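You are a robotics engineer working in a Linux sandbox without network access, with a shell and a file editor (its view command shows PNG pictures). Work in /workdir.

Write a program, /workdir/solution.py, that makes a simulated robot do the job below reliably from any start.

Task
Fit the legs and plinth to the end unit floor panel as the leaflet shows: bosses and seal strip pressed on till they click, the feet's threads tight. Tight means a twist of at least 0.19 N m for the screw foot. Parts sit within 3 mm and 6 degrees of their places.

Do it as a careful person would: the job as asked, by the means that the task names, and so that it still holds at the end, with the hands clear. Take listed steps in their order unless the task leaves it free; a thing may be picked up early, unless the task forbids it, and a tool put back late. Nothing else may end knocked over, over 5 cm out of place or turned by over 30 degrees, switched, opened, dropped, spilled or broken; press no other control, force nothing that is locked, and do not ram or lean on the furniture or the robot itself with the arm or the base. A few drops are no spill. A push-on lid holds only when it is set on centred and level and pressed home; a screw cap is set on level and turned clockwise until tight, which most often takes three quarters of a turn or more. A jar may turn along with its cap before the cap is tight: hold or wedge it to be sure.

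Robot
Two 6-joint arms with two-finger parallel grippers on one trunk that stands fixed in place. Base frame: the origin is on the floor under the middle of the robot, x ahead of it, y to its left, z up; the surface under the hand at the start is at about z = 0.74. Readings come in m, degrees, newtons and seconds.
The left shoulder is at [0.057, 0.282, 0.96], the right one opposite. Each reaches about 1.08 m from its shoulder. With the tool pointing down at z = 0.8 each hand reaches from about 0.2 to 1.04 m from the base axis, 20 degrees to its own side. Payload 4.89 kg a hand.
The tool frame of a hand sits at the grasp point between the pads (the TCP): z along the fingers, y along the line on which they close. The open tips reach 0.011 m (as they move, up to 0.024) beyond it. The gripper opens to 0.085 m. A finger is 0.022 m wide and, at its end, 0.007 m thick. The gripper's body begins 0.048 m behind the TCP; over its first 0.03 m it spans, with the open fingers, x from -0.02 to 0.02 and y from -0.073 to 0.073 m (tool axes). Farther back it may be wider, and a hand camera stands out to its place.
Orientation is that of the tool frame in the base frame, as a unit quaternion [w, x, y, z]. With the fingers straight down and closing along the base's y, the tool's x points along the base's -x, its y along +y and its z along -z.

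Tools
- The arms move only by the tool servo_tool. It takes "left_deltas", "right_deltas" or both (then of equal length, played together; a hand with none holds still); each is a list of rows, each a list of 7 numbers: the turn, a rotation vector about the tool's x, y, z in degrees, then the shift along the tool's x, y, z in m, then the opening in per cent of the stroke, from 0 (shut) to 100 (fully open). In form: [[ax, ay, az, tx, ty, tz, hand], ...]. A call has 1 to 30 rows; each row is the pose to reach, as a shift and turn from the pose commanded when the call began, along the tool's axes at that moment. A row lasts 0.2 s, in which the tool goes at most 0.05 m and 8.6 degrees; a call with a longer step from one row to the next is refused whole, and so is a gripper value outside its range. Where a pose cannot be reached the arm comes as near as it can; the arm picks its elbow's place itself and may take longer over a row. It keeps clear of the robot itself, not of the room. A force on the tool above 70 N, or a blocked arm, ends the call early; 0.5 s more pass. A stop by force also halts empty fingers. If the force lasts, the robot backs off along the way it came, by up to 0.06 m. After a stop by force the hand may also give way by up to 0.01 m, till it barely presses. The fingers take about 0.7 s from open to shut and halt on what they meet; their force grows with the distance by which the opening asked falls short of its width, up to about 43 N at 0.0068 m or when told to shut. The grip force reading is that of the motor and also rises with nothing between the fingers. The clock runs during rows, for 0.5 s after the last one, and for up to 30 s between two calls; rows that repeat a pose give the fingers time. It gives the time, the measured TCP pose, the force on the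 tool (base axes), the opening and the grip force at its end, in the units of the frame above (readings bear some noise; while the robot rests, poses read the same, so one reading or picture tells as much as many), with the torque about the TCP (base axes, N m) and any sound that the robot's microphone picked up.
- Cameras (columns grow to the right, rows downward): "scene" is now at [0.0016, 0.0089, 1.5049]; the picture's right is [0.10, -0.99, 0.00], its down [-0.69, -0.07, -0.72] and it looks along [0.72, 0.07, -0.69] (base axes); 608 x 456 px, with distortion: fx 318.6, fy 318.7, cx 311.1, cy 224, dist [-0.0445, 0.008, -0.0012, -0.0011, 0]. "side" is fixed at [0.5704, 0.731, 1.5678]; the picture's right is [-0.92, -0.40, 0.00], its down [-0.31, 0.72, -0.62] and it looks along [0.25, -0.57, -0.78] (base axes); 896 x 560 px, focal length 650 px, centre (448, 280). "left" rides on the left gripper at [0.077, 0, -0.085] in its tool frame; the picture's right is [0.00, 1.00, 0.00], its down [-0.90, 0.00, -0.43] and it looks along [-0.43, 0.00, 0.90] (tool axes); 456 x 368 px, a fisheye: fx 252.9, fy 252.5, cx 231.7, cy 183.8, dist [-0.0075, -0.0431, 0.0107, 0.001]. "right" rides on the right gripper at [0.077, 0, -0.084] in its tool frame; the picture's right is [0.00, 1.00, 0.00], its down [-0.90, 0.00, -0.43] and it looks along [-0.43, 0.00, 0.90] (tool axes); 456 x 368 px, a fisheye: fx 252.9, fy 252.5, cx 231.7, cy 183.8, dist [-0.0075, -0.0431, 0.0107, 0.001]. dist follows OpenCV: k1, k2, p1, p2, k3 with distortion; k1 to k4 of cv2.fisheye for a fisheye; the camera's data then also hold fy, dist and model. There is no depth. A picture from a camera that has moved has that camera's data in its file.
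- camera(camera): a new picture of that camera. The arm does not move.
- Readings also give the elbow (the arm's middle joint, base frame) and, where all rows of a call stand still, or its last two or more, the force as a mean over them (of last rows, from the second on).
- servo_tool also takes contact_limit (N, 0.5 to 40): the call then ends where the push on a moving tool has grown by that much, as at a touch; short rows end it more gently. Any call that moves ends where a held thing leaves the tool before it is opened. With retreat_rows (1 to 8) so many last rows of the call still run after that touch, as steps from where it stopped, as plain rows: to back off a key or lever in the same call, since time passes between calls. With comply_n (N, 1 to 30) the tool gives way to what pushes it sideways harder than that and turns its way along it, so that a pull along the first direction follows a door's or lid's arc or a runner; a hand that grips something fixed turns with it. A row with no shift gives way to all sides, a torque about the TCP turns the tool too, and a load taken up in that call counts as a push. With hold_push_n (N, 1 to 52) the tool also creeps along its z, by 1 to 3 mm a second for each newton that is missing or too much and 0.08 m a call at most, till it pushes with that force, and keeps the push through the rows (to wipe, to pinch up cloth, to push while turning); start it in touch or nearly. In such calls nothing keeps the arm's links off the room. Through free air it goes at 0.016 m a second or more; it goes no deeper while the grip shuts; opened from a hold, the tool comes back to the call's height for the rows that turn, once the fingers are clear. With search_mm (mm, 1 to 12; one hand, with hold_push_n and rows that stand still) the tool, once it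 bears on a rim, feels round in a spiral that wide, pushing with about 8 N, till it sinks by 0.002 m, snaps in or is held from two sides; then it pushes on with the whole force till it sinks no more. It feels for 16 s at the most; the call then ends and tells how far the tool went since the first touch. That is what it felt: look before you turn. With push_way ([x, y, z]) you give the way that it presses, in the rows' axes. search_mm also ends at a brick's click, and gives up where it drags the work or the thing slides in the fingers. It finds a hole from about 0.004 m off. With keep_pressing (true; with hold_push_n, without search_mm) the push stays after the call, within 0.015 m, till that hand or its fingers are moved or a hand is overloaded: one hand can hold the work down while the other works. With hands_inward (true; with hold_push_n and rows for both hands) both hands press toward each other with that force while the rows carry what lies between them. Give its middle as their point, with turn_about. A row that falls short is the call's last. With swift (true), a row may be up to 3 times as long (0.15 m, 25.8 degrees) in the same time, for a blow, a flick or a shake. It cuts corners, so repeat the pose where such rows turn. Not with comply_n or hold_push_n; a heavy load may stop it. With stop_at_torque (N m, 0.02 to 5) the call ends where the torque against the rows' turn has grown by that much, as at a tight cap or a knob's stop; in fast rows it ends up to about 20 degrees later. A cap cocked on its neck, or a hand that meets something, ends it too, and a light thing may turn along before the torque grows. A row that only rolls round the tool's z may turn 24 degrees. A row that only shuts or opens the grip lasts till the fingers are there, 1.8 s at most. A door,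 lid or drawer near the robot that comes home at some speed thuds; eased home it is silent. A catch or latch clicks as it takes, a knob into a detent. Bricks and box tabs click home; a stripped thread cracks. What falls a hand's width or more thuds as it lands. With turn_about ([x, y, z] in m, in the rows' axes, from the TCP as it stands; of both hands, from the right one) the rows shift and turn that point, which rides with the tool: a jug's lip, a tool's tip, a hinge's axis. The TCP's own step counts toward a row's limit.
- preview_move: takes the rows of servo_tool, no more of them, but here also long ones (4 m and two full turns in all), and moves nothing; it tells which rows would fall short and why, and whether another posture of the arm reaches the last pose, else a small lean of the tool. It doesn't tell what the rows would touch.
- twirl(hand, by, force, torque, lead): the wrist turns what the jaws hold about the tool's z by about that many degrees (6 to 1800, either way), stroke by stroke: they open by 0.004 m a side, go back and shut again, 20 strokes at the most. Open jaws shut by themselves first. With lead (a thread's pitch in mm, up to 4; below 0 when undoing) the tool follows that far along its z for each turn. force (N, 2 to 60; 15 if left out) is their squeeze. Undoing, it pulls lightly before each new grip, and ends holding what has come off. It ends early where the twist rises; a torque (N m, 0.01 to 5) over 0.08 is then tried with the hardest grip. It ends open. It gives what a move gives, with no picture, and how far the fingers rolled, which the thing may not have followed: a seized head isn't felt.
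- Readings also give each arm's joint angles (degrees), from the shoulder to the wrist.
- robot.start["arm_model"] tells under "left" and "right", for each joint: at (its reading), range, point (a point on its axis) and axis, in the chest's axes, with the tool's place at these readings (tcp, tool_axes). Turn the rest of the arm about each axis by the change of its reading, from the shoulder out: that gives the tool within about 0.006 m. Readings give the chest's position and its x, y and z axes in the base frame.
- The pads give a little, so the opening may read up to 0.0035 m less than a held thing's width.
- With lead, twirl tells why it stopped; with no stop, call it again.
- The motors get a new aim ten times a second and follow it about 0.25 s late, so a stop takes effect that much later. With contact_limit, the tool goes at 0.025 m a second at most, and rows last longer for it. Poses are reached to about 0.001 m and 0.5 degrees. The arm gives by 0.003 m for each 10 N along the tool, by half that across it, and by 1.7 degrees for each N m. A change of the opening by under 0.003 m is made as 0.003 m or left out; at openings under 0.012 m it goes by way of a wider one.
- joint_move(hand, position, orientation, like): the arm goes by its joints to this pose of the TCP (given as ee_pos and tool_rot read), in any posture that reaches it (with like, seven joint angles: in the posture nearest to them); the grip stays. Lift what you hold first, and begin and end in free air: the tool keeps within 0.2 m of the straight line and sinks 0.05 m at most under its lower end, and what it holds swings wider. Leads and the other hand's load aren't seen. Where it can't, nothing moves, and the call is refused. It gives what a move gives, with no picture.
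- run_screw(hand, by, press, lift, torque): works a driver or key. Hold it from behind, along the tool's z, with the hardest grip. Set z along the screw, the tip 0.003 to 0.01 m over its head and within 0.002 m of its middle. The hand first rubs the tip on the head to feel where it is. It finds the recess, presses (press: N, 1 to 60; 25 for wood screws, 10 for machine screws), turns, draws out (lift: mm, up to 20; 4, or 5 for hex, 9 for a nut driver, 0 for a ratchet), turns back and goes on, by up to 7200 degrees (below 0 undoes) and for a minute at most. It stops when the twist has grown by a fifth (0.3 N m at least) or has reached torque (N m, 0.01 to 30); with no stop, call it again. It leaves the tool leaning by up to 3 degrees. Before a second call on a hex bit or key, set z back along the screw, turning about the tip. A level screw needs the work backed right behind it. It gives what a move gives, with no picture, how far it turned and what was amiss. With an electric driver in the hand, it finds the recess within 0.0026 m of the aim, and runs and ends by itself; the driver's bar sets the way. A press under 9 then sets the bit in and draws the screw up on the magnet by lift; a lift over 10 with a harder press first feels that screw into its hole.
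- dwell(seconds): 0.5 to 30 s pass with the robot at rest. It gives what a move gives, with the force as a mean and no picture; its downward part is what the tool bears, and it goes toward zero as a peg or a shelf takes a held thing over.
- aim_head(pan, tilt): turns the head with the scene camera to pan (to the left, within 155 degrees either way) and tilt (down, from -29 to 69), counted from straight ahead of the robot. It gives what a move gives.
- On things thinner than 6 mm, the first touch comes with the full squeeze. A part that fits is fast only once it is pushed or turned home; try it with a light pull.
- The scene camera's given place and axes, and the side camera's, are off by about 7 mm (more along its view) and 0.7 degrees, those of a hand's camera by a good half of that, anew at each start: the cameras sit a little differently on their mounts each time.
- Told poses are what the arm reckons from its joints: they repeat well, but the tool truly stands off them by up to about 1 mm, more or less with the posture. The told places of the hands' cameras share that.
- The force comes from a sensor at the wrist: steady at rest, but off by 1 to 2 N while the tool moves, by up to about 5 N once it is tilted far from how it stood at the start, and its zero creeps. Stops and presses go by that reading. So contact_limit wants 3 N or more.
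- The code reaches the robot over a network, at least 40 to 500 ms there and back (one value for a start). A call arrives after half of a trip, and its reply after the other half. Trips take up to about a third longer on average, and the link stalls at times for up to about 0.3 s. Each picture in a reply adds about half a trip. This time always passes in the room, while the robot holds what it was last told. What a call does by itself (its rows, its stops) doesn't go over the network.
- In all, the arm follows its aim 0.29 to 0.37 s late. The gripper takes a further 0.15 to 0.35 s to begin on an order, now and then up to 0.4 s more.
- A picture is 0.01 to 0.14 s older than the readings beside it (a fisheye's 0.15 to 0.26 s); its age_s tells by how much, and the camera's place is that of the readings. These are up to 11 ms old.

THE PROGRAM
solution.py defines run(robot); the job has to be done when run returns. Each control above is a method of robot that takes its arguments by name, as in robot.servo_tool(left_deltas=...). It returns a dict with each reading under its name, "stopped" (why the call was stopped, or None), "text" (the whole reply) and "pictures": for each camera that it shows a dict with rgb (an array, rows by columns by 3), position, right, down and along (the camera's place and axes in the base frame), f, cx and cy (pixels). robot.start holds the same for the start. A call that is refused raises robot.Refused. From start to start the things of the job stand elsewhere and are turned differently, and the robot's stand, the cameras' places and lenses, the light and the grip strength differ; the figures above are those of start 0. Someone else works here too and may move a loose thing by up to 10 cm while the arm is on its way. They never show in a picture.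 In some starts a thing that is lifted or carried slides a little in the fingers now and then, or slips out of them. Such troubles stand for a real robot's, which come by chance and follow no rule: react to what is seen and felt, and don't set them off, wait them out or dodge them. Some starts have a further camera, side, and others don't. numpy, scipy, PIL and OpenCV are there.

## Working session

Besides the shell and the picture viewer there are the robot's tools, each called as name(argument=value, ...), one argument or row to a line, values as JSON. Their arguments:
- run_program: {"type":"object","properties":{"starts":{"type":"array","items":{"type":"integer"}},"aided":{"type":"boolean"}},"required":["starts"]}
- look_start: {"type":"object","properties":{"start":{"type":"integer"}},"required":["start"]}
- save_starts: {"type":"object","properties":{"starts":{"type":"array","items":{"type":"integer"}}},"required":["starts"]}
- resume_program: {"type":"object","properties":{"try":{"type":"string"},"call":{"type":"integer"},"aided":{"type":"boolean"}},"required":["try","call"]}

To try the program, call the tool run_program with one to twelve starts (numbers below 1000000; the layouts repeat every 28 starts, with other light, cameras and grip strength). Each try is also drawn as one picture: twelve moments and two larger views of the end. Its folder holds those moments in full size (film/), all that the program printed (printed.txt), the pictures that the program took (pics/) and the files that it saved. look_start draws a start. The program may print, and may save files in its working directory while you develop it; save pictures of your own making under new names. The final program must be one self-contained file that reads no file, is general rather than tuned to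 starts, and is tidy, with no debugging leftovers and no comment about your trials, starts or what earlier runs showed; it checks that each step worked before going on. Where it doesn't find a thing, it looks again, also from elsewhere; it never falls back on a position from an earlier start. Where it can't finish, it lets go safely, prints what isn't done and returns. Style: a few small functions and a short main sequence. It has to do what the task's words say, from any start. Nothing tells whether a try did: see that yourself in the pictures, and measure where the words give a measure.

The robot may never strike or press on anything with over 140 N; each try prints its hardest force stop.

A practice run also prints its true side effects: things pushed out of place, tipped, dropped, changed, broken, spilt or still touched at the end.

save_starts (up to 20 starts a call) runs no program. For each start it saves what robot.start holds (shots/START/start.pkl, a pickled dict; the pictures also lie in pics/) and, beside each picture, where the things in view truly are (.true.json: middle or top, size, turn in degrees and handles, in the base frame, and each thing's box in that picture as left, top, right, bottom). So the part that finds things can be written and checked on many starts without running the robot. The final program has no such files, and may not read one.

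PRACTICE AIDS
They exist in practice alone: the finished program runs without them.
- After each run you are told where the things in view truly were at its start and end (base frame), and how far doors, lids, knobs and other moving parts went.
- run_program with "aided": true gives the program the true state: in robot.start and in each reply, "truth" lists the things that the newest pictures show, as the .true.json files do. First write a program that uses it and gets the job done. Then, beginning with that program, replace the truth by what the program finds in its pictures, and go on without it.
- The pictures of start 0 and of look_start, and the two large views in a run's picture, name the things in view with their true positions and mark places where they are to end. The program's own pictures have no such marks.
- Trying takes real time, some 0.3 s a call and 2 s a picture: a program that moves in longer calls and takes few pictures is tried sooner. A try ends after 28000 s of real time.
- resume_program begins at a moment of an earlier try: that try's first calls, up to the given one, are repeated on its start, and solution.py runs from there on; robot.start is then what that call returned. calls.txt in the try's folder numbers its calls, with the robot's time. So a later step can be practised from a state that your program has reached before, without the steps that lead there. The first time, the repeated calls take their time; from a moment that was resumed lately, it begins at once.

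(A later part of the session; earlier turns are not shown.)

View /workdir/v/side0.png

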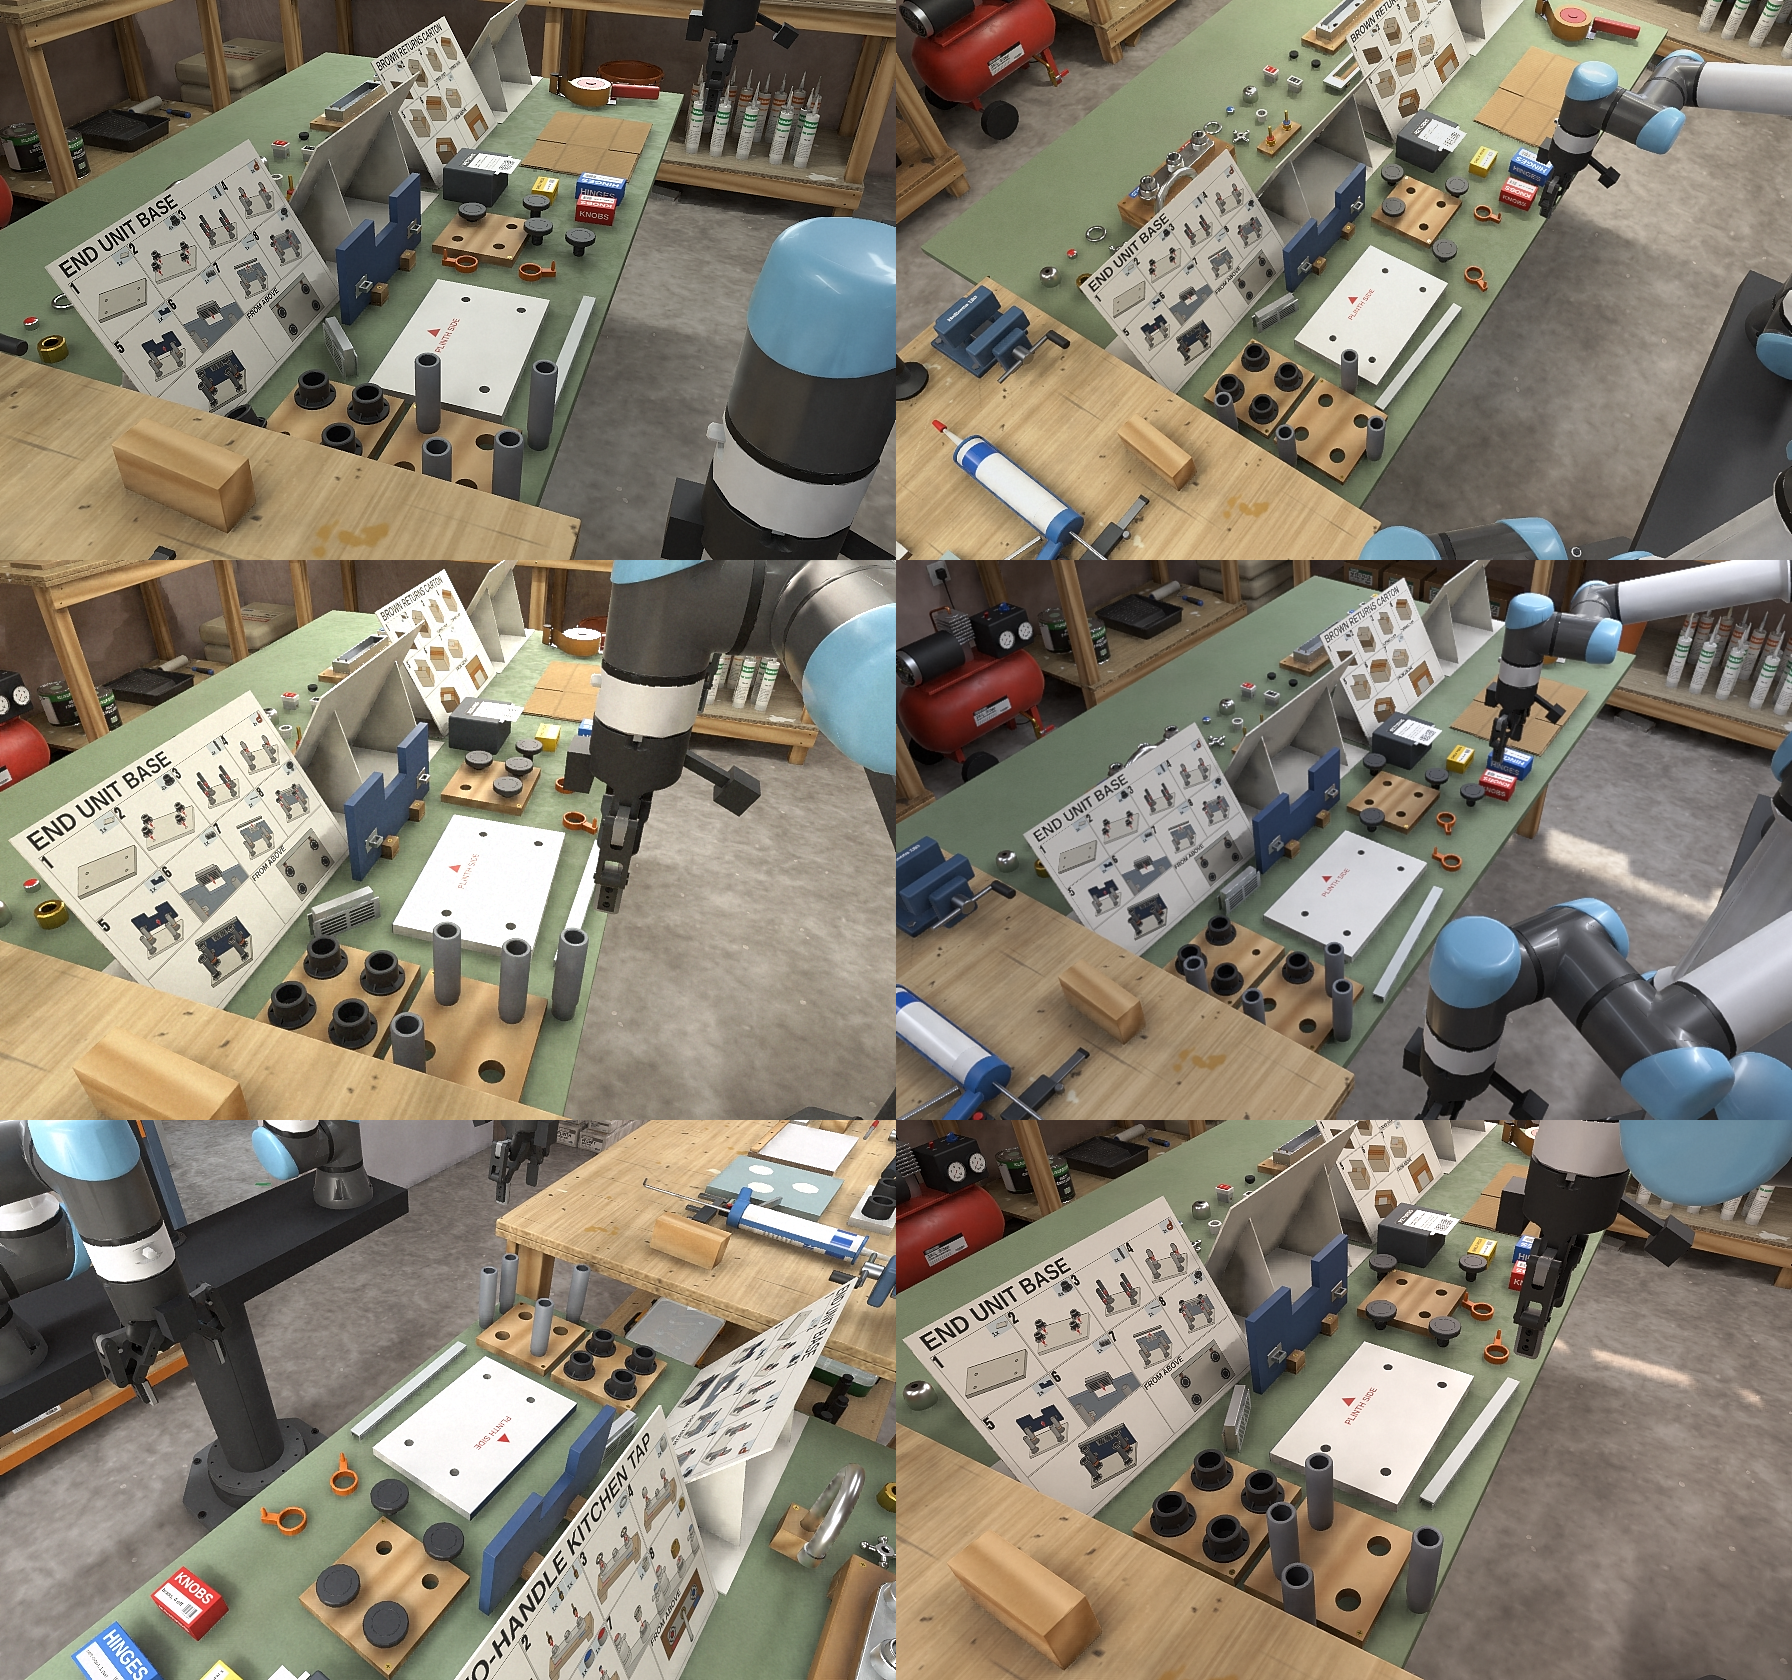

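View /workdir/v/leaf0.png

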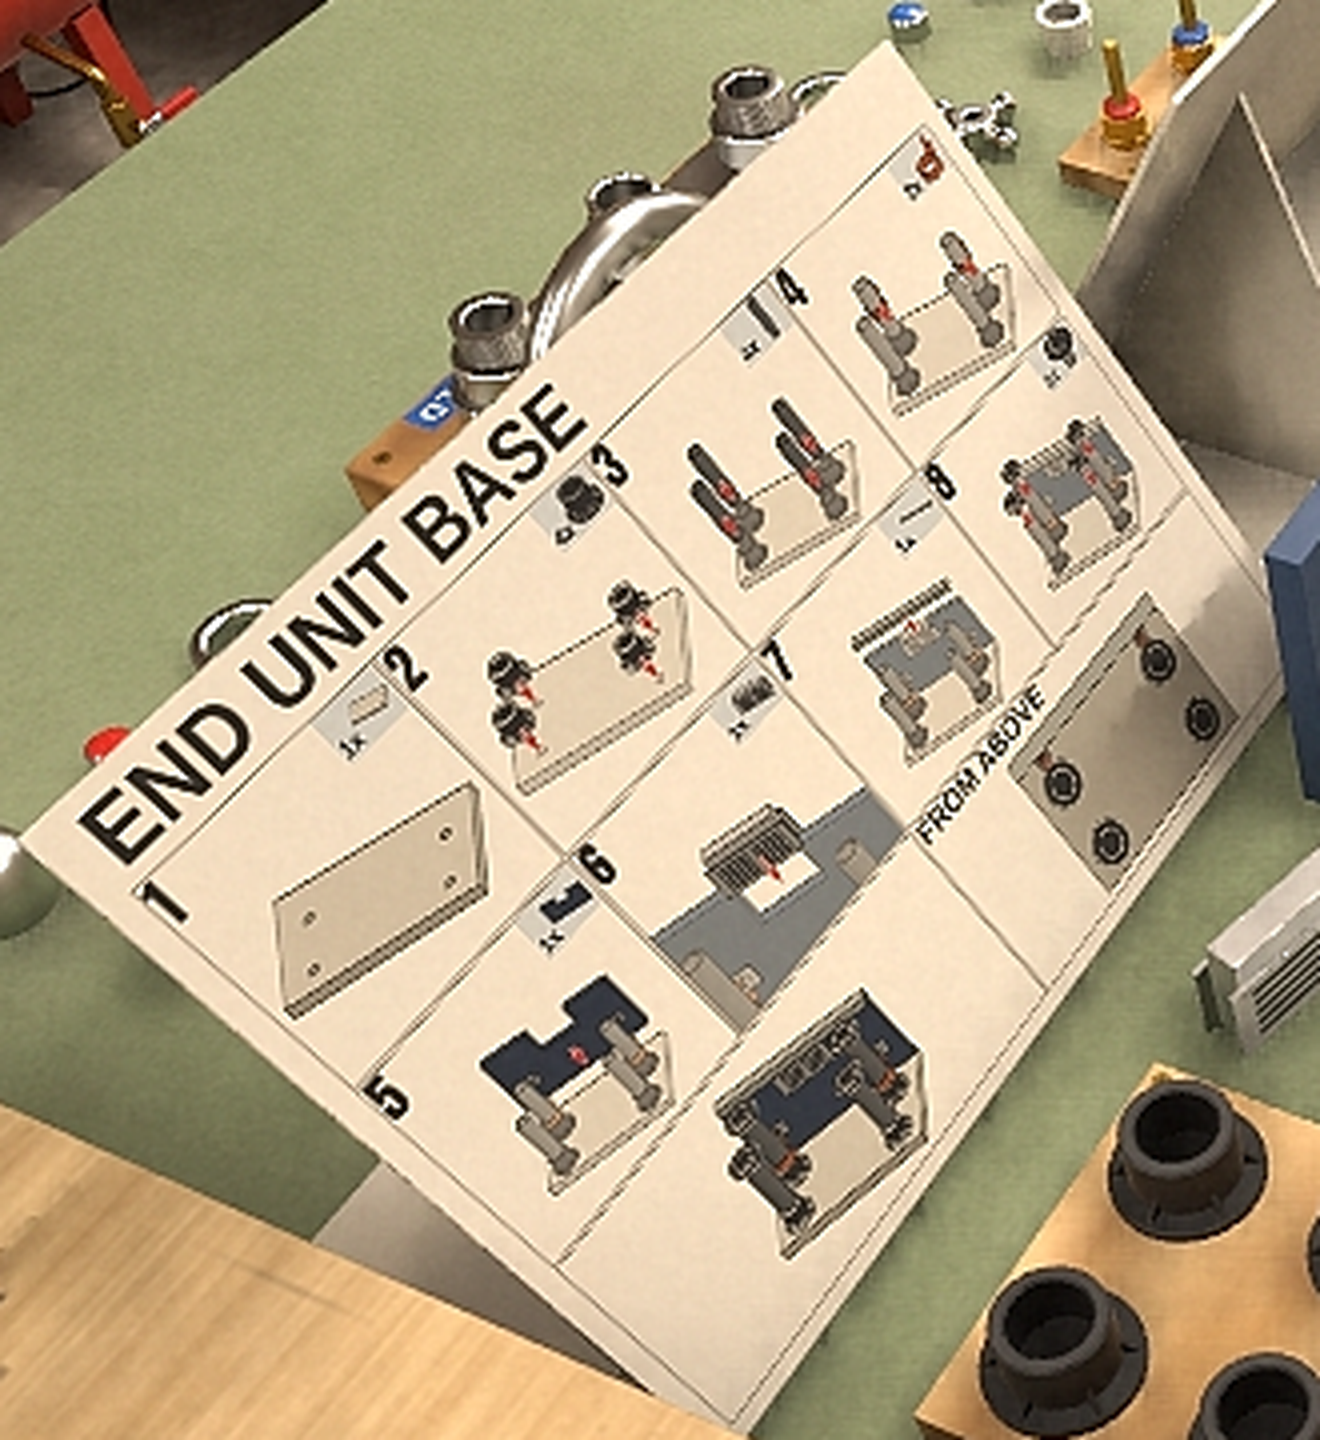

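```bash
cd /workdir; cat > truths.py <<'E'
import json,glob,pickle,sys
def things(s):
    out=[]
    for f in sorted(glob.glob(f'shots/{s}/pics/*.true.json')):
        for t in json.load(open(f))['things']:
            if not any(o['name']==t['name'] and o['centre']==t['centre'] for o in out): out.append(t)
    return sorted(out,key=lambda t:t['name'])
if __name__=='__main__':
  for s in sys.argv[1:]:
    d=pickle.load(open(f'shots/{s}/start.pkl','rb'))
    print('START',s,d['left_ee_pos'],d['right_ee_pos'],d['chest position'],d['head pan, tilt'],list(d['pictures']))
    for t in things(s): print('   ',t['name'],t['centre'],t['size'],t['yaw'],t['tilt'],t['foot_top_z'],{k:v for k,v in t.items() if k not in('name','centre','size','yaw','tilt','foot_top_z','box')} or '')
E
python3 truths.py 0 1 2 3 4 5 6
```

```text
START 0 [0.5537, 0.2754, 1.0555] [0.6875, -0.2408, 0.9907] [0.0, -0.0, 0.96] [5.8, 43.9] ['scene', 'right', 'left', 'side']
    end unit floor panel [0.788, 0.131, 0.749] [0.3, 0.199, 0.018] 89.0 0 [0.74, 0.758] 
    leg boss [0.854, 0.417, 0.768] [0.058, 0.058, 0.043] -90.0 0 [0.747, 0.79] 
    leg boss [0.854, 0.333, 0.768] [0.058, 0.058, 0.043] -90.0 0 [0.747, 0.79] 
    leg boss [0.936, 0.417, 0.768] [0.058, 0.058, 0.043] -90.0 0 [0.747, 0.79] 
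    leg boss [0.936, 0.333, 0.768] [0.058, 0.058, 0.043] -90.0 0 [0.747, 0.79] 
    leg tube [0.779, 0.47, 0.805] [0.033, 0.033, 0.13] -12.0 0 [0.74, 0.87] 
    leg tube [0.629, 0.367, 0.805] [0.033, 0.033, 0.13] -127.0 0 [0.74, 0.87] 
    leg tube [0.766, 0.417, 0.805] [0.033, 0.033, 0.13] -90.0 0 [0.74, 0.87] 
    leg tube [0.705, 0.475, 0.805] [0.033, 0.033, 0.13] -56.0 0 [0.74, 0.87] 
    notched plinth board [0.975, 0.0, 0.816] [0.3, 0.032, 0.14] -90.0 0 [0.746, 0.886] 
    plinth peg ring [0.66, -0.274, 0.755] [0.042, 0.066, 0.031] 166.0 0 [0.74, 0.771] 
    plinth peg ring [0.737, -0.202, 0.755] [0.042, 0.066, 0.031] 5.0 0 [0.74, 0.771] 
    plinth vent grille [0.948, 0.219, 0.765] [0.102, 0.022, 0.05] -105.0 0 [0.74, 0.79] 
    screw foot [0.791, -0.104, 0.761] [0.056, 0.055, 0.042] 90.0 0 [0.74, 0.782] 
    screw foot [0.658, -0.126, 0.761] [0.056, 0.055, 0.042] 43.0 0 [0.74, 0.782] 
    screw foot [0.908, -0.103, 0.761] [0.056, 0.055, 0.042] -11.0 0 [0.74, 0.782] 
START 1 [0.4081, 0.5959, 1.0003] [0.4982, -0.2568, 1.0866] [-0.0001, 0.0001, 0.96] [8.4, 36.5] ['scene', 'right', 'left', 'side']
    end unit floor panel [0.785, 0.031, 0.749] [0.3, 0.199, 0.018] -88.0 0 [0.74, 0.758] 
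    leg boss [0.854, 0.317, 0.768] [0.058, 0.058, 0.043] -90.0 0 [0.747, 0.79] 
    leg boss [0.854, 0.233, 0.768] [0.058, 0.058, 0.043] -90.0 0 [0.747, 0.79] 
    leg boss [0.992, 0.324, 0.762] [0.058, 0.058, 0.043] -83.0 26 [0.727, 0.797] 
    leg boss [0.936, 0.233, 0.768] [0.058, 0.058, 0.043] -90.0 0 [0.747, 0.79] 
    leg tube [0.63, 0.33, 0.805] [0.033, 0.033, 0.13] 24.0 0 [0.74, 0.87] 
    leg tube [0.625, 0.194, 0.805] [0.033, 0.033, 0.13] -53.0 0 [0.74, 0.87] 
    leg tube [0.7, 0.37, 0.805] [0.033, 0.033, 0.13] -117.0 0 [0.74, 0.87] 
    leg tube [0.766, 0.233, 0.805] [0.033, 0.033, 0.13] -90.0 0 [0.74, 0.87] 
    notched plinth board [0.975, -0.1, 0.816] [0.3, 0.032, 0.14] -90.0 0 [0.746, 0.886] 
    plinth peg ring [0.737, -0.217, 0.755] [0.042, 0.066, 0.031] 111.0 0 [0.74, 0.771] 
    plinth peg ring [0.877, -0.196, 0.755] [0.042, 0.066, 0.031] -86.0 0 [0.74, 0.771] 
    plinth vent grille [0.953, 0.125, 0.765] [0.102, 0.022, 0.05] -45.0 0 [0.74, 0.79] 
    screw foot [0.798, -0.429, 0.761] [0.056, 0.055, 0.042] -165.0 0 [0.74, 0.782] 
    screw foot [0.768, -0.331, 0.761] [0.056, 0.055, 0.042] -170.0 0 [0.74, 0.782] 
    screw foot [0.684, -0.319, 0.761] [0.056, 0.055, 0.042] -96.0 0 [0.74, 0.782] 
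START 2 [0.4186, 0.5701, 1.1186] [0.5589, -0.3182, 1.0048] [0.0001, -0.0002, 0.9599] [-1.1, 34.5] ['scene', 'right', 'left', 'side']
    end unit floor panel [0.8, -0.05, 0.749] [0.3, 0.199, 0.018] -90.0 0 [0.74, 0.758] 
    leg boss [0.854, 0.267, 0.768] [0.058, 0.058, 0.043] -90.0 0 [0.747, 0.79] 
    leg boss [0.854, 0.183, 0.768] [0.058, 0.058, 0.043] -90.0 0 [0.747, 0.79] 
    leg boss [0.936, 0.267, 0.768] [0.058, 0.058, 0.043] -90.0 0 [0.747, 0.79] 
    leg boss [0.936, 0.183, 0.768] [0.058, 0.058, 0.043] -90.0 0 [0.747, 0.79] 
    leg tube [0.756, 0.322, 0.805] [0.033, 0.033, 0.13] 170.0 0 [0.74, 0.87] 
    leg tube [0.887, 0.33, 0.805] [0.033, 0.033, 0.13] -22.0 0 [0.74, 0.87] 
    leg tube [0.631, 0.221, 0.805] [0.033, 0.033, 0.13] 46.0 0 [0.74, 0.87] 
    leg tube [0.745, 0.13, 0.805] [0.033, 0.033, 0.13] -175.0 0 [0.74, 0.87] 
    notched plinth board [0.975, -0.15, 0.816] [0.3, 0.032, 0.14] -90.0 0 [0.746, 0.886] 
    plinth peg ring [0.655, -0.253, 0.755] [0.042, 0.066, 0.031] 61.0 0 [0.74, 0.771] 
    plinth peg ring [0.719, -0.435, 0.755] [0.042, 0.066, 0.031] 92.0 0 [0.74, 0.771] 
    plinth vent grille [0.969, 0.069, 0.765] [0.102, 0.022, 0.05] -110.0 0 [0.74, 0.79] 
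    screw foot [0.965, -0.407, 0.761] [0.056, 0.055, 0.042] 86.0 0 [0.74, 0.782] 
    screw foot [0.814, -0.454, 0.761] [0.056, 0.055, 0.042] -128.0 0 [0.74, 0.782] 
    screw foot [0.906, -0.313, 0.761] [0.056, 0.055, 0.042] -90.0 0 [0.74, 0.782] 
START 3 [0.5965, 0.35, 1.0138] [0.5338, -0.1706, 0.9916] [-0.0, 0.0001, 0.9601] [7.6, 43.7] ['scene', 'right', 'left', 'side']
    end unit floor panel [0.79, 0.081, 0.749] [0.3, 0.199, 0.018] -88.0 0 [0.74, 0.758] 
    leg boss [0.854, 0.417, 0.768] [0.058, 0.058, 0.043] -90.0 0 [0.747, 0.79] 
    leg boss [0.854, 0.333, 0.768] [0.058, 0.058, 0.043] -90.0 0 [0.747, 0.79] 
    leg boss [0.936, 0.417, 0.768] [0.058, 0.058, 0.043] -90.0 0 [0.747, 0.79] 
    leg boss [0.936, 0.333, 0.768] [0.058, 0.058, 0.043] -90.0 0 [0.747, 0.79] 
    leg tube [0.758, 0.47, 0.805] [0.033, 0.033, 0.13] -61.0 0 [0.74, 0.87] 
    leg tube [0.684, 0.333, 0.805] [0.033, 0.033, 0.13] -90.0 0 [0.74, 0.87] 
    leg tube [0.627, 0.295, 0.805] [0.033, 0.033, 0.13] 46.0 0 [0.74, 0.87] 
    leg tube [0.766, 0.333, 0.805] [0.033, 0.033, 0.13] -90.0 0 [0.74, 0.87] 
    notched plinth board [0.975, 0.0, 0.816] [0.3, 0.032, 0.14] -90.0 0 [0.746, 0.886] 
    plinth peg ring [0.68, -0.127, 0.755] [0.042, 0.066, 0.031] 67.0 0 [0.74, 0.771] 
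    plinth peg ring [0.717, -0.255, 0.755] [0.042, 0.066, 0.031] 107.0 0 [0.74, 0.771] 
    plinth vent grille [0.955, 0.242, 0.765] [0.102, 0.022, 0.05] 52.0 0 [0.74, 0.79] 
    screw foot [0.824, -0.163, 0.761] [0.056, 0.055, 0.042] -90.0 0 [0.74, 0.782] 
    screw foot [0.824, -0.247, 0.761] [0.056, 0.055, 0.042] -90.0 0 [0.74, 0.782] 
    screw foot [0.825, -0.333, 0.761] [0.056, 0.055, 0.042] -139.0 0 [0.74, 0.782] 
START 4 [0.3642, 0.6493, 1.0283] [0.6223, -0.1535, 0.9872] [0.0, -0.0003, 0.9603] [16.5, 40.8] ['scene', 'right', 'left', 'side']
    end unit floor panel [0.8, 0.15, 0.749] [0.3, 0.199, 0.018] -90.0 0 [0.74, 0.758] 
    leg boss [0.854, 0.467, 0.768] [0.058, 0.058, 0.043] -90.0 0 [0.747, 0.79] 
    leg boss [0.763, 0.38, 0.768] [0.058, 0.058, 0.043] 24.0 0 [0.747, 0.79] 
    leg boss [0.936, 0.467, 0.768] [0.058, 0.058, 0.043] -90.0 0 [0.747, 0.79] 
    leg boss [0.936, 0.383, 0.768] [0.058, 0.058, 0.043] -90.0 0 [0.747, 0.79] 
    leg tube [0.86, 0.53, 0.805] [0.033, 0.033, 0.13] -79.0 0 [0.74, 0.87] 
    leg tube [0.684, 0.383, 0.805] [0.033, 0.033, 0.13] -90.0 0 [0.74, 0.87] 
    leg tube [0.74, 0.532, 0.805] [0.033, 0.033, 0.13] 51.0 0 [0.74, 0.87] 
    leg tube [0.631, 0.442, 0.805] [0.033, 0.033, 0.13] -109.0 0 [0.74, 0.87] 
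    notched plinth board [0.975, 0.05, 0.816] [0.3, 0.032, 0.14] -90.0 0 [0.746, 0.886] 
    plinth peg ring [0.674, -0.039, 0.755] [0.042, 0.066, 0.031] -95.0 0 [0.74, 0.771] 
    plinth peg ring [0.728, -0.149, 0.755] [0.042, 0.066, 0.031] 34.0 0 [0.74, 0.771] 
    plinth vent grille [0.978, 0.272, 0.765] [0.102, 0.022, 0.05] 87.0 0 [0.74, 0.79] 
    screw foot [0.862, -0.05, 0.761] [0.056, 0.055, 0.042] 163.0 0 [0.74, 0.782] 
    screw foot [0.811, -0.261, 0.761] [0.056, 0.055, 0.042] 18.0 0 [0.74, 0.782] 
    screw foot [0.964, -0.235, 0.761] [0.056, 0.055, 0.042] 129.0 0 [0.74, 0.782] 
START 5 [0.6614, 0.2788, 1.0347] [0.5884, -0.335, 0.9984] [-0.0, 0.0001, 0.96] [1.8, 42.1] ['scene', 'right', 'left', 'side']
    end unit floor panel [0.789, 0.008, 0.749] [0.3, 0.199, 0.018] -92.0 0 [0.74, 0.758] 
    leg boss [0.854, 0.317, 0.768] [0.058, 0.058, 0.043] -90.0 0 [0.747, 0.79] 
    leg boss [0.854, 0.233, 0.768] [0.058, 0.058, 0.043] -90.0 0 [0.747, 0.79] 
    leg boss [0.936, 0.317, 0.768] [0.058, 0.058, 0.043] -90.0 0 [0.747, 0.79] 
    leg boss [0.936, 0.233, 0.768] [0.058, 0.058, 0.043] -90.0 0 [0.747, 0.79] 
    leg tube [0.631, 0.326, 0.805] [0.033, 0.033, 0.13] -128.0 0 [0.74, 0.87] 
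    leg tube [0.626, 0.26, 0.805] [0.033, 0.033, 0.13] -39.0 0 [0.74, 0.87] 
    leg tube [0.761, 0.378, 0.805] [0.033, 0.033, 0.13] -16.0 0 [0.74, 0.87] 
    leg tube [0.766, 0.233, 0.805] [0.033, 0.033, 0.13] -90.0 0 [0.74, 0.87] 
    notched plinth board [0.975, -0.1, 0.816] [0.3, 0.032, 0.14] -90.0 0 [0.746, 0.886] 
    plinth peg ring [0.684, -0.203, 0.755] [0.042, 0.066, 0.031] 47.0 0 [0.74, 0.771] 
    plinth peg ring [0.673, -0.314, 0.755] [0.042, 0.066, 0.031] 119.0 0 [0.74, 0.771] 
    plinth vent grille [0.98, 0.117, 0.765] [0.102, 0.022, 0.05] -97.0 0 [0.74, 0.79] 
    screw foot [0.781, -0.202, 0.761] [0.056, 0.055, 0.042] 129.0 0 [0.74, 0.782] 
    screw foot [0.824, -0.347, 0.761] [0.056, 0.055, 0.042] -90.0 0 [0.74, 0.782] 
    screw foot [0.889, -0.213, 0.761] [0.056, 0.055, 0.042] 96.0 0 [0.74, 0.782] 
START 6 [0.5697, 0.2017, 1.085] [0.6136, -0.2694, 1.0641] [0.0001, 0.0001, 0.96] [3.2, 42.2] ['scene', 'right', 'left', 'side']
    end unit floor panel [0.788, 0.061, 0.749] [0.3, 0.199, 0.018] -91.0 0 [0.74, 0.758] 
    leg boss [0.854, 0.367, 0.768] [0.058, 0.058, 0.043] -90.0 0 [0.747, 0.79] 
    leg boss [0.854, 0.283, 0.768] [0.058, 0.058, 0.043] -90.0 0 [0.747, 0.79] 
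    leg boss [0.936, 0.367, 0.768] [0.058, 0.058, 0.043] -90.0 0 [0.747, 0.79] 
    leg boss [0.936, 0.283, 0.768] [0.058, 0.058, 0.043] -90.0 0 [0.747, 0.79] 
    leg tube [0.711, 0.427, 0.805] [0.033, 0.033, 0.13] -107.0 0 [0.74, 0.87] 
    leg tube [0.613, 0.324, 0.805] [0.033, 0.033, 0.13] -145.0 0 [0.74, 0.87] 
    leg tube [0.766, 0.367, 0.805] [0.033, 0.033, 0.13] -90.0 0 [0.74, 0.87] 
    leg tube [0.766, 0.283, 0.805] [0.033, 0.033, 0.13] -90.0 0 [0.74, 0.87] 
    notched plinth board [0.975, -0.05, 0.816] [0.3, 0.032, 0.14] -90.0 0 [0.746, 0.886] 
    plinth peg ring [0.679, -0.186, 0.755] [0.042, 0.066, 0.031] -166.0 0 [0.74, 0.771] 
    plinth peg ring [0.75, -0.291, 0.755] [0.042, 0.066, 0.031] -110.0 0 [0.74, 0.771] 
    plinth vent grille [0.969, 0.175, 0.765] [0.102, 0.022, 0.05] -66.0 0 [0.74, 0.79] 
    screw foot [0.889, -0.163, 0.761] [0.056, 0.055, 0.042] 134.0 0 [0.74, 0.782] 
    screw foot [0.77, -0.167, 0.761] [0.056, 0.055, 0.042] -149.0 0 [0.74, 0.782] 
    screw foot [0.798, -0.396, 0.761] [0.056, 0.055, 0.042] 173.0 0 [0.74, 0.782] 
```

look_start(
  start=3,
)

```text
time_s: 0.0
left_ee_pos: [0.5965, 0.35, 1.0138]
left_tool_rot: [0.001, 0.001, 1.0, 0.0]
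left_contact_force: [0.0, 0.0, 0.0]
left_torque: [0.0, 0.0, 0.0]
left_gripper_width: 0.0853
left_gripper_force: 0.1
left_joint angles: [-6.9, 7.1, 0.0, 101.6, 108.8, 90.0, -7.0]
left_elbow: [0.1129, 0.419, 1.3821]
right_ee_pos: [0.5338, -0.1706, 0.9916]
right_tool_rot: [0.0, 0.0, 1.0, 0.0]
right_contact_force: [0.0, 0.0, 0.0]
right_torque: [0.0, 0.0, 0.0]
right_gripper_width: 0.0853
right_gripper_force: 0.1
right_joint angles: [13.3, 7.5, 0.0, 104.7, 112.1, 90.0, 13.3]
right_elbow: [0.112, -0.4001, 1.381]
chest position: [-0.0, 0.0001, 0.9601]
chest axes: [[1.0, 0.0, 0.0], [0.0, 1.0, 0.0], [0.0, 0.0, 1.0]]
head pan, tilt: [7.6, 43.7]
pictures: runs/002_start3/pics/000_scene.png, runs/002_start3/pics/000_right.png, runs/002_start3/pics/000_left.png, runs/002_start3/pics/000_side.png
```

View /workdir/runs/002_start3/pics/000_side.png

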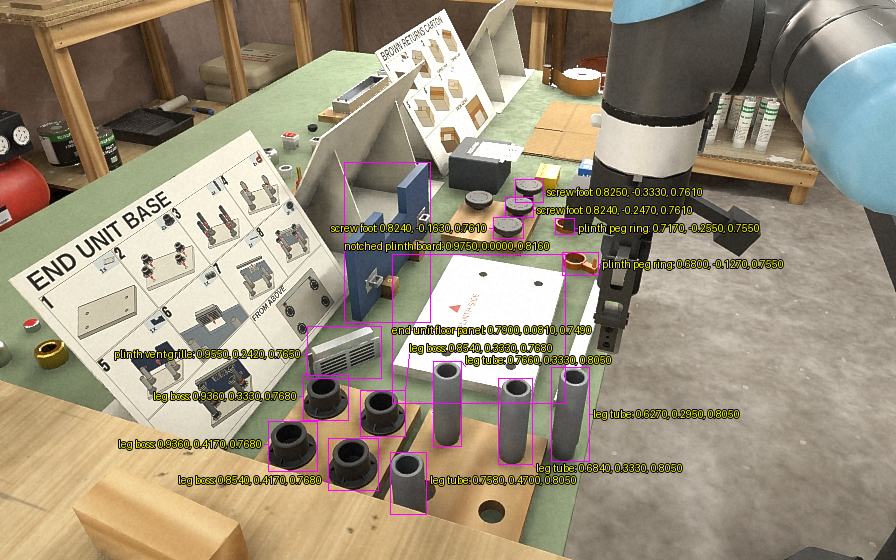

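save_starts(
  starts=[14,15,16,17,18,19,20,21,22,23,24,25,26,27],
)

```text
shots/14: start.pkl, pics/000_scene.true.json, pics/000_right.true.json, pics/000_left.true.json, pics/000_side.true.json
shots/15: start.pkl, pics/000_scene.true.json, pics/000_right.true.json, pics/000_left.true.json, pics/000_side.true.json
shots/16: start.pkl, pics/000_scene.true.json, pics/000_right.true.json, pics/000_left.true.json, pics/000_side.true.json
shots/17: start.pkl, pics/000_scene.true.json, pics/000_right.true.json, pics/000_left.true.json, pics/000_side.true.json
shots/18: start.pkl, pics/000_scene.true.json, pics/000_right.true.json, pics/000_left.true.json, pics/000_side.true.json
shots/19: start.pkl, pics/000_scene.true.json, pics/000_right.true.json, pics/000_left.true.json, pics/000_side.true.json
shots/20: start.pkl, pics/000_scene.true.json, pics/000_right.true.json, pics/000_left.true.json, pics/000_side.true.json
shots/21: start.pkl, pics/000_scene.true.json, pics/000_right.true.json, pics/000_left.true.json, pics/000_side.true.json
shots/22: start.pkl, pics/000_scene.true.json, pics/000_right.true.json, pics/000_left.true.json, pics/000_side.true.json
shots/23: start.pkl, pics/000_scene.true.json, pics/000_right.true.json, pics/000_left.true.json, pics/000_side.true.json
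shots/24: start.pkl, pics/000_scene.true.json, pics/000_right.true.json, pics/000_left.true.json, pics/000_side.true.json
shots/25: start.pkl, pics/000_scene.true.json, pics/000_right.true.json, pics/000_left.true.json, pics/000_side.true.json
shots/26: start.pkl, pics/000_scene.true.json, pics/000_right.true.json, pics/000_left.true.json, pics/000_side.true.json
shots/27: start.pkl, pics/000_scene.true.json, pics/000_right.true.json, pics/000_left.true.json, pics/000_side.true.json
```

```bash
cd /workdir; cat > plotall.py <<'E'
import numpy as np, cv2, pickle
from truths import things
tiles=[]
for s in range(28):
    T=things(s); d=pickle.load(open(f'shots/{s}/start.pkl','rb'))
    b=[t for t in T if 'board' in t['name']][0]
    y0=b['centre'][1]
    im=np.full((240,520,3),255,np.uint8)
    S=450
    def P(x,y): return (int(280-(y-y0-0.08)*S),int(230-(x-0.56)*S))
    for t in T:
        x,y,z=t['centre']; a=np.radians(t['yaw']); sx,sy=t['size'][:2]
        col={'end':(150,150,150),'leg b':(0,0,0),'leg t':(200,100,0),'not':(255,0,0),'plinth p':(0,128,255),'plinth v':(0,150,0),'screw':(150,0,150)}
        c=[v for k,v in col.items() if t['name'].startswith(k)]
        c=c[0] if c else (0,200,200)
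        if t['tilt']>3: c=(0,0,255)
        if t['name'] in('leg boss','leg tube','screw foot'): cv2.circle(im,P(x,y),int(sx/2*S),c,1+(t['tilt']>3))
        else:
            R=np.array([[np.cos(a),-np.sin(a)],[np.sin(a),np.cos(a)]])
            pts=[P(*(np.array([x,y])+R@np.array([i*sx/2,j*sy/2]))) for i,j in((1,1),(1,-1),(-1,-1),(-1,1))]
            cv2.polylines(im,[np.array(pts)],True,c,1)
            cv2.line(im,P(x,y),P(*(np.array([x,y])+R@np.array([0,sy/2]))),c,1)
    cv2.putText(im,f"{s} y0={y0} {'side' if 'side' in d['pictures'] else ''}",(5,15),0,0.5,(0,0,0),1)
    cv2.rectangle(im,(0,0),(519,239),(200,200,200),1)
    tiles.append(im)
    p=[t for t in T if 'panel' in t['name']][0]
    g=[t for t in T if 'grille' in t['name']]
    print(s,'board',b['centre'],b['yaw'],b['tilt'],'panel',p['centre'],p['yaw'],'grille',[(t['centre'],t['yaw'],t['tilt']) for t in g],len(T),[(t['name'],t['centre'],t['tilt']) for t in T if t['tilt']>0], set(t['name'] for t in T if 'seal' in t['name']))
cv2.imwrite('v/all.png',np.vstack([np.hstack(tiles[i*4:i*4+4]) for i in range(7)]))
E
python3 plotall.py
```

```text
0 board [0.975, 0.0, 0.816] -90.0 0 panel [0.788, 0.131, 0.749] 89.0 grille [([0.948, 0.219, 0.765], -105.0, 0)] 16 [] set()
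1 board [0.975, -0.1, 0.816] -90.0 0 panel [0.785, 0.031, 0.749] -88.0 grille [([0.953, 0.125, 0.765], -45.0, 0)] 16 [('leg boss', [0.992, 0.324, 0.762], 26)] set()
2 board [0.975, -0.15, 0.816] -90.0 0 panel [0.8, -0.05, 0.749] -90.0 grille [([0.969, 0.069, 0.765], -110.0, 0)] 16 [] set()
3 board [0.975, 0.0, 0.816] -90.0 0 panel [0.79, 0.081, 0.749] -88.0 grille [([0.955, 0.242, 0.765], 52.0, 0)] 16 [] set()
4 board [0.975, 0.05, 0.816] -90.0 0 panel [0.8, 0.15, 0.749] -90.0 grille [([0.978, 0.272, 0.765], 87.0, 0)] 16 [] set()
5 board [0.975, -0.1, 0.816] -90.0 0 panel [0.789, 0.008, 0.749] -92.0 grille [([0.98, 0.117, 0.765], -97.0, 0)] 16 [] set()
6 board [0.975, -0.05, 0.816] -90.0 0 panel [0.788, 0.061, 0.749] -91.0 grille [([0.969, 0.175, 0.765], -66.0, 0)] 16 [] set()
7 board [0.975, 0.05, 0.816] -90.0 0 panel [0.805, 0.168, 0.749] 89.0 grille [([0.976, 0.277, 0.765], -81.0, 0)] 16 [] set()
8 board [0.975, 0.05, 0.816] -90.0 0 panel [0.809, 0.169, 0.749] -93.0 grille [([0.966, 0.271, 0.765], -90.0, 0)] 16 [] set()
9 board [0.975, -0.05, 0.816] -90.0 0 panel [0.805, 0.065, 0.749] -97.0 grille [([0.958, 0.179, 0.765], -98.0, 0)] 16 [] set()
10 board [0.975, 0.05, 0.816] -90.0 0 panel [0.818, 0.129, 0.749] -93.0 grille [([0.963, 0.286, 0.765], -81.0, 0)] 16 [] set()
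11 board [0.975, -0.05, 0.816] -90.0 0 panel [0.808, 0.06, 0.749] -94.0 grille [([0.965, 0.173, 0.765], -78.0, 0)] 16 [('leg boss', [0.728, 0.434, 0.761], 30)] set()
12 board [0.975, 0.05, 0.816] -90.0 0 panel [0.81, 0.167, 0.749] -92.0 grille [([0.961, 0.28, 0.765], 107.0, 0)] 16 [] set()
13 board [0.975, 0.0, 0.816] -90.0 0 panel [0.796, 0.113, 0.749] -92.0 grille [([0.991, 0.237, 0.765], -84.0, 0)] 16 [] set()
14 board [0.975, -0.15, 0.816] -90.0 0 panel [0.8, -0.05, 0.749] -90.0 grille [([0.942, 0.082, 0.765], -103.0, 0)] 16 [] set()
15 board [0.975, -0.15, 0.816] -90.0 0 panel [0.807, -0.022, 0.749] -95.0 grille [([0.97, 0.079, 0.765], -87.0, 0)] 16 [('leg boss', [0.759, 0.32, 0.762], 27), ('leg boss', [0.951, 0.32, 0.762], 27)] set()
16 board [0.975, -0.05, 0.816] -90.0 0 panel [0.804, 0.07, 0.749] -90.0 grille [([1.001, 0.314, 0.765], 89.0, 0)] 16 [('leg boss', [0.954, 0.429, 0.762], 26)] set()
17 board [0.975, -0.1, 0.816] -90.0 0 panel [0.801, 0.015, 0.749] -88.0 grille [([0.992, 0.139, 0.765], -77.0, 0)] 16 [] set()
18 board [0.975, -0.05, 0.816] -90.0 0 panel [0.796, 0.039, 0.749] -92.0 grille [([0.965, 0.167, 0.765], -91.0, 0)] 16 [('leg boss', [0.777, 0.425, 0.762], 26), ('leg boss', [0.975, 0.426, 0.762], 26)] set()
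19 board [0.975, 0.05, 0.816] -90.0 0 panel [0.798, 0.157, 0.749] -91.0 grille [([0.979, 0.274, 0.765], -80.0, 0)] 16 [] set()
20 board [0.975, -0.1, 0.816] -90.0 0 panel [0.805, 0.025, 0.749] -90.0 grille [([0.982, 0.121, 0.765], -98.0, 0)] 16 [] set()
21 board [0.975, 0.0, 0.816] -90.0 0 panel [0.815, 0.112, 0.749] -89.0 grille [([0.953, 0.227, 0.765], -88.0, 0)] 16 [('leg boss', [0.852, 0.477, 0.762], 26), ('leg boss', [0.95, 0.471, 0.762], 26)] set()
22 board [0.975, -0.05, 0.816] -90.0 0 panel [0.835, 0.077, 0.749] 89.0 grille [([0.97, 0.169, 0.765], 91.0, 0)] 16 [] set()
23 board [0.975, -0.05, 0.816] -90.0 0 panel [0.793, 0.053, 0.749] -91.0 grille [([0.931, -0.096, 0.765], -94.0, 0)] 16 [] set()
24 board [0.975, -0.1, 0.816] -90.0 0 panel [0.815, 0.023, 0.749] -92.0 grille [([0.973, 0.127, 0.765], -99.0, 0)] 16 [('leg boss', [0.632, 0.353, 0.762], 26)] set()
25 board [0.975, -0.05, 0.816] -90.0 0 panel [0.803, 0.06, 0.749] -84.0 grille [([0.958, 0.169, 0.765], 101.0, 0)] 16 [('leg boss', [0.993, 0.381, 0.762], 25)] set()
26 board [0.975, -0.05, 0.816] -90.0 0 panel [0.8, 0.05, 0.749] -90.0 grille [([0.987, 0.169, 0.765], 101.0, 0)] 16 [('leg boss', [0.849, 0.42, 0.762], 26)] set()
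27 board [0.975, -0.05, 0.816] -90.0 0 panel [0.796, 0.07, 0.749] -90.0 grille [([0.953, 0.18, 0.765], -71.0, 0)] 16 [] set()
```

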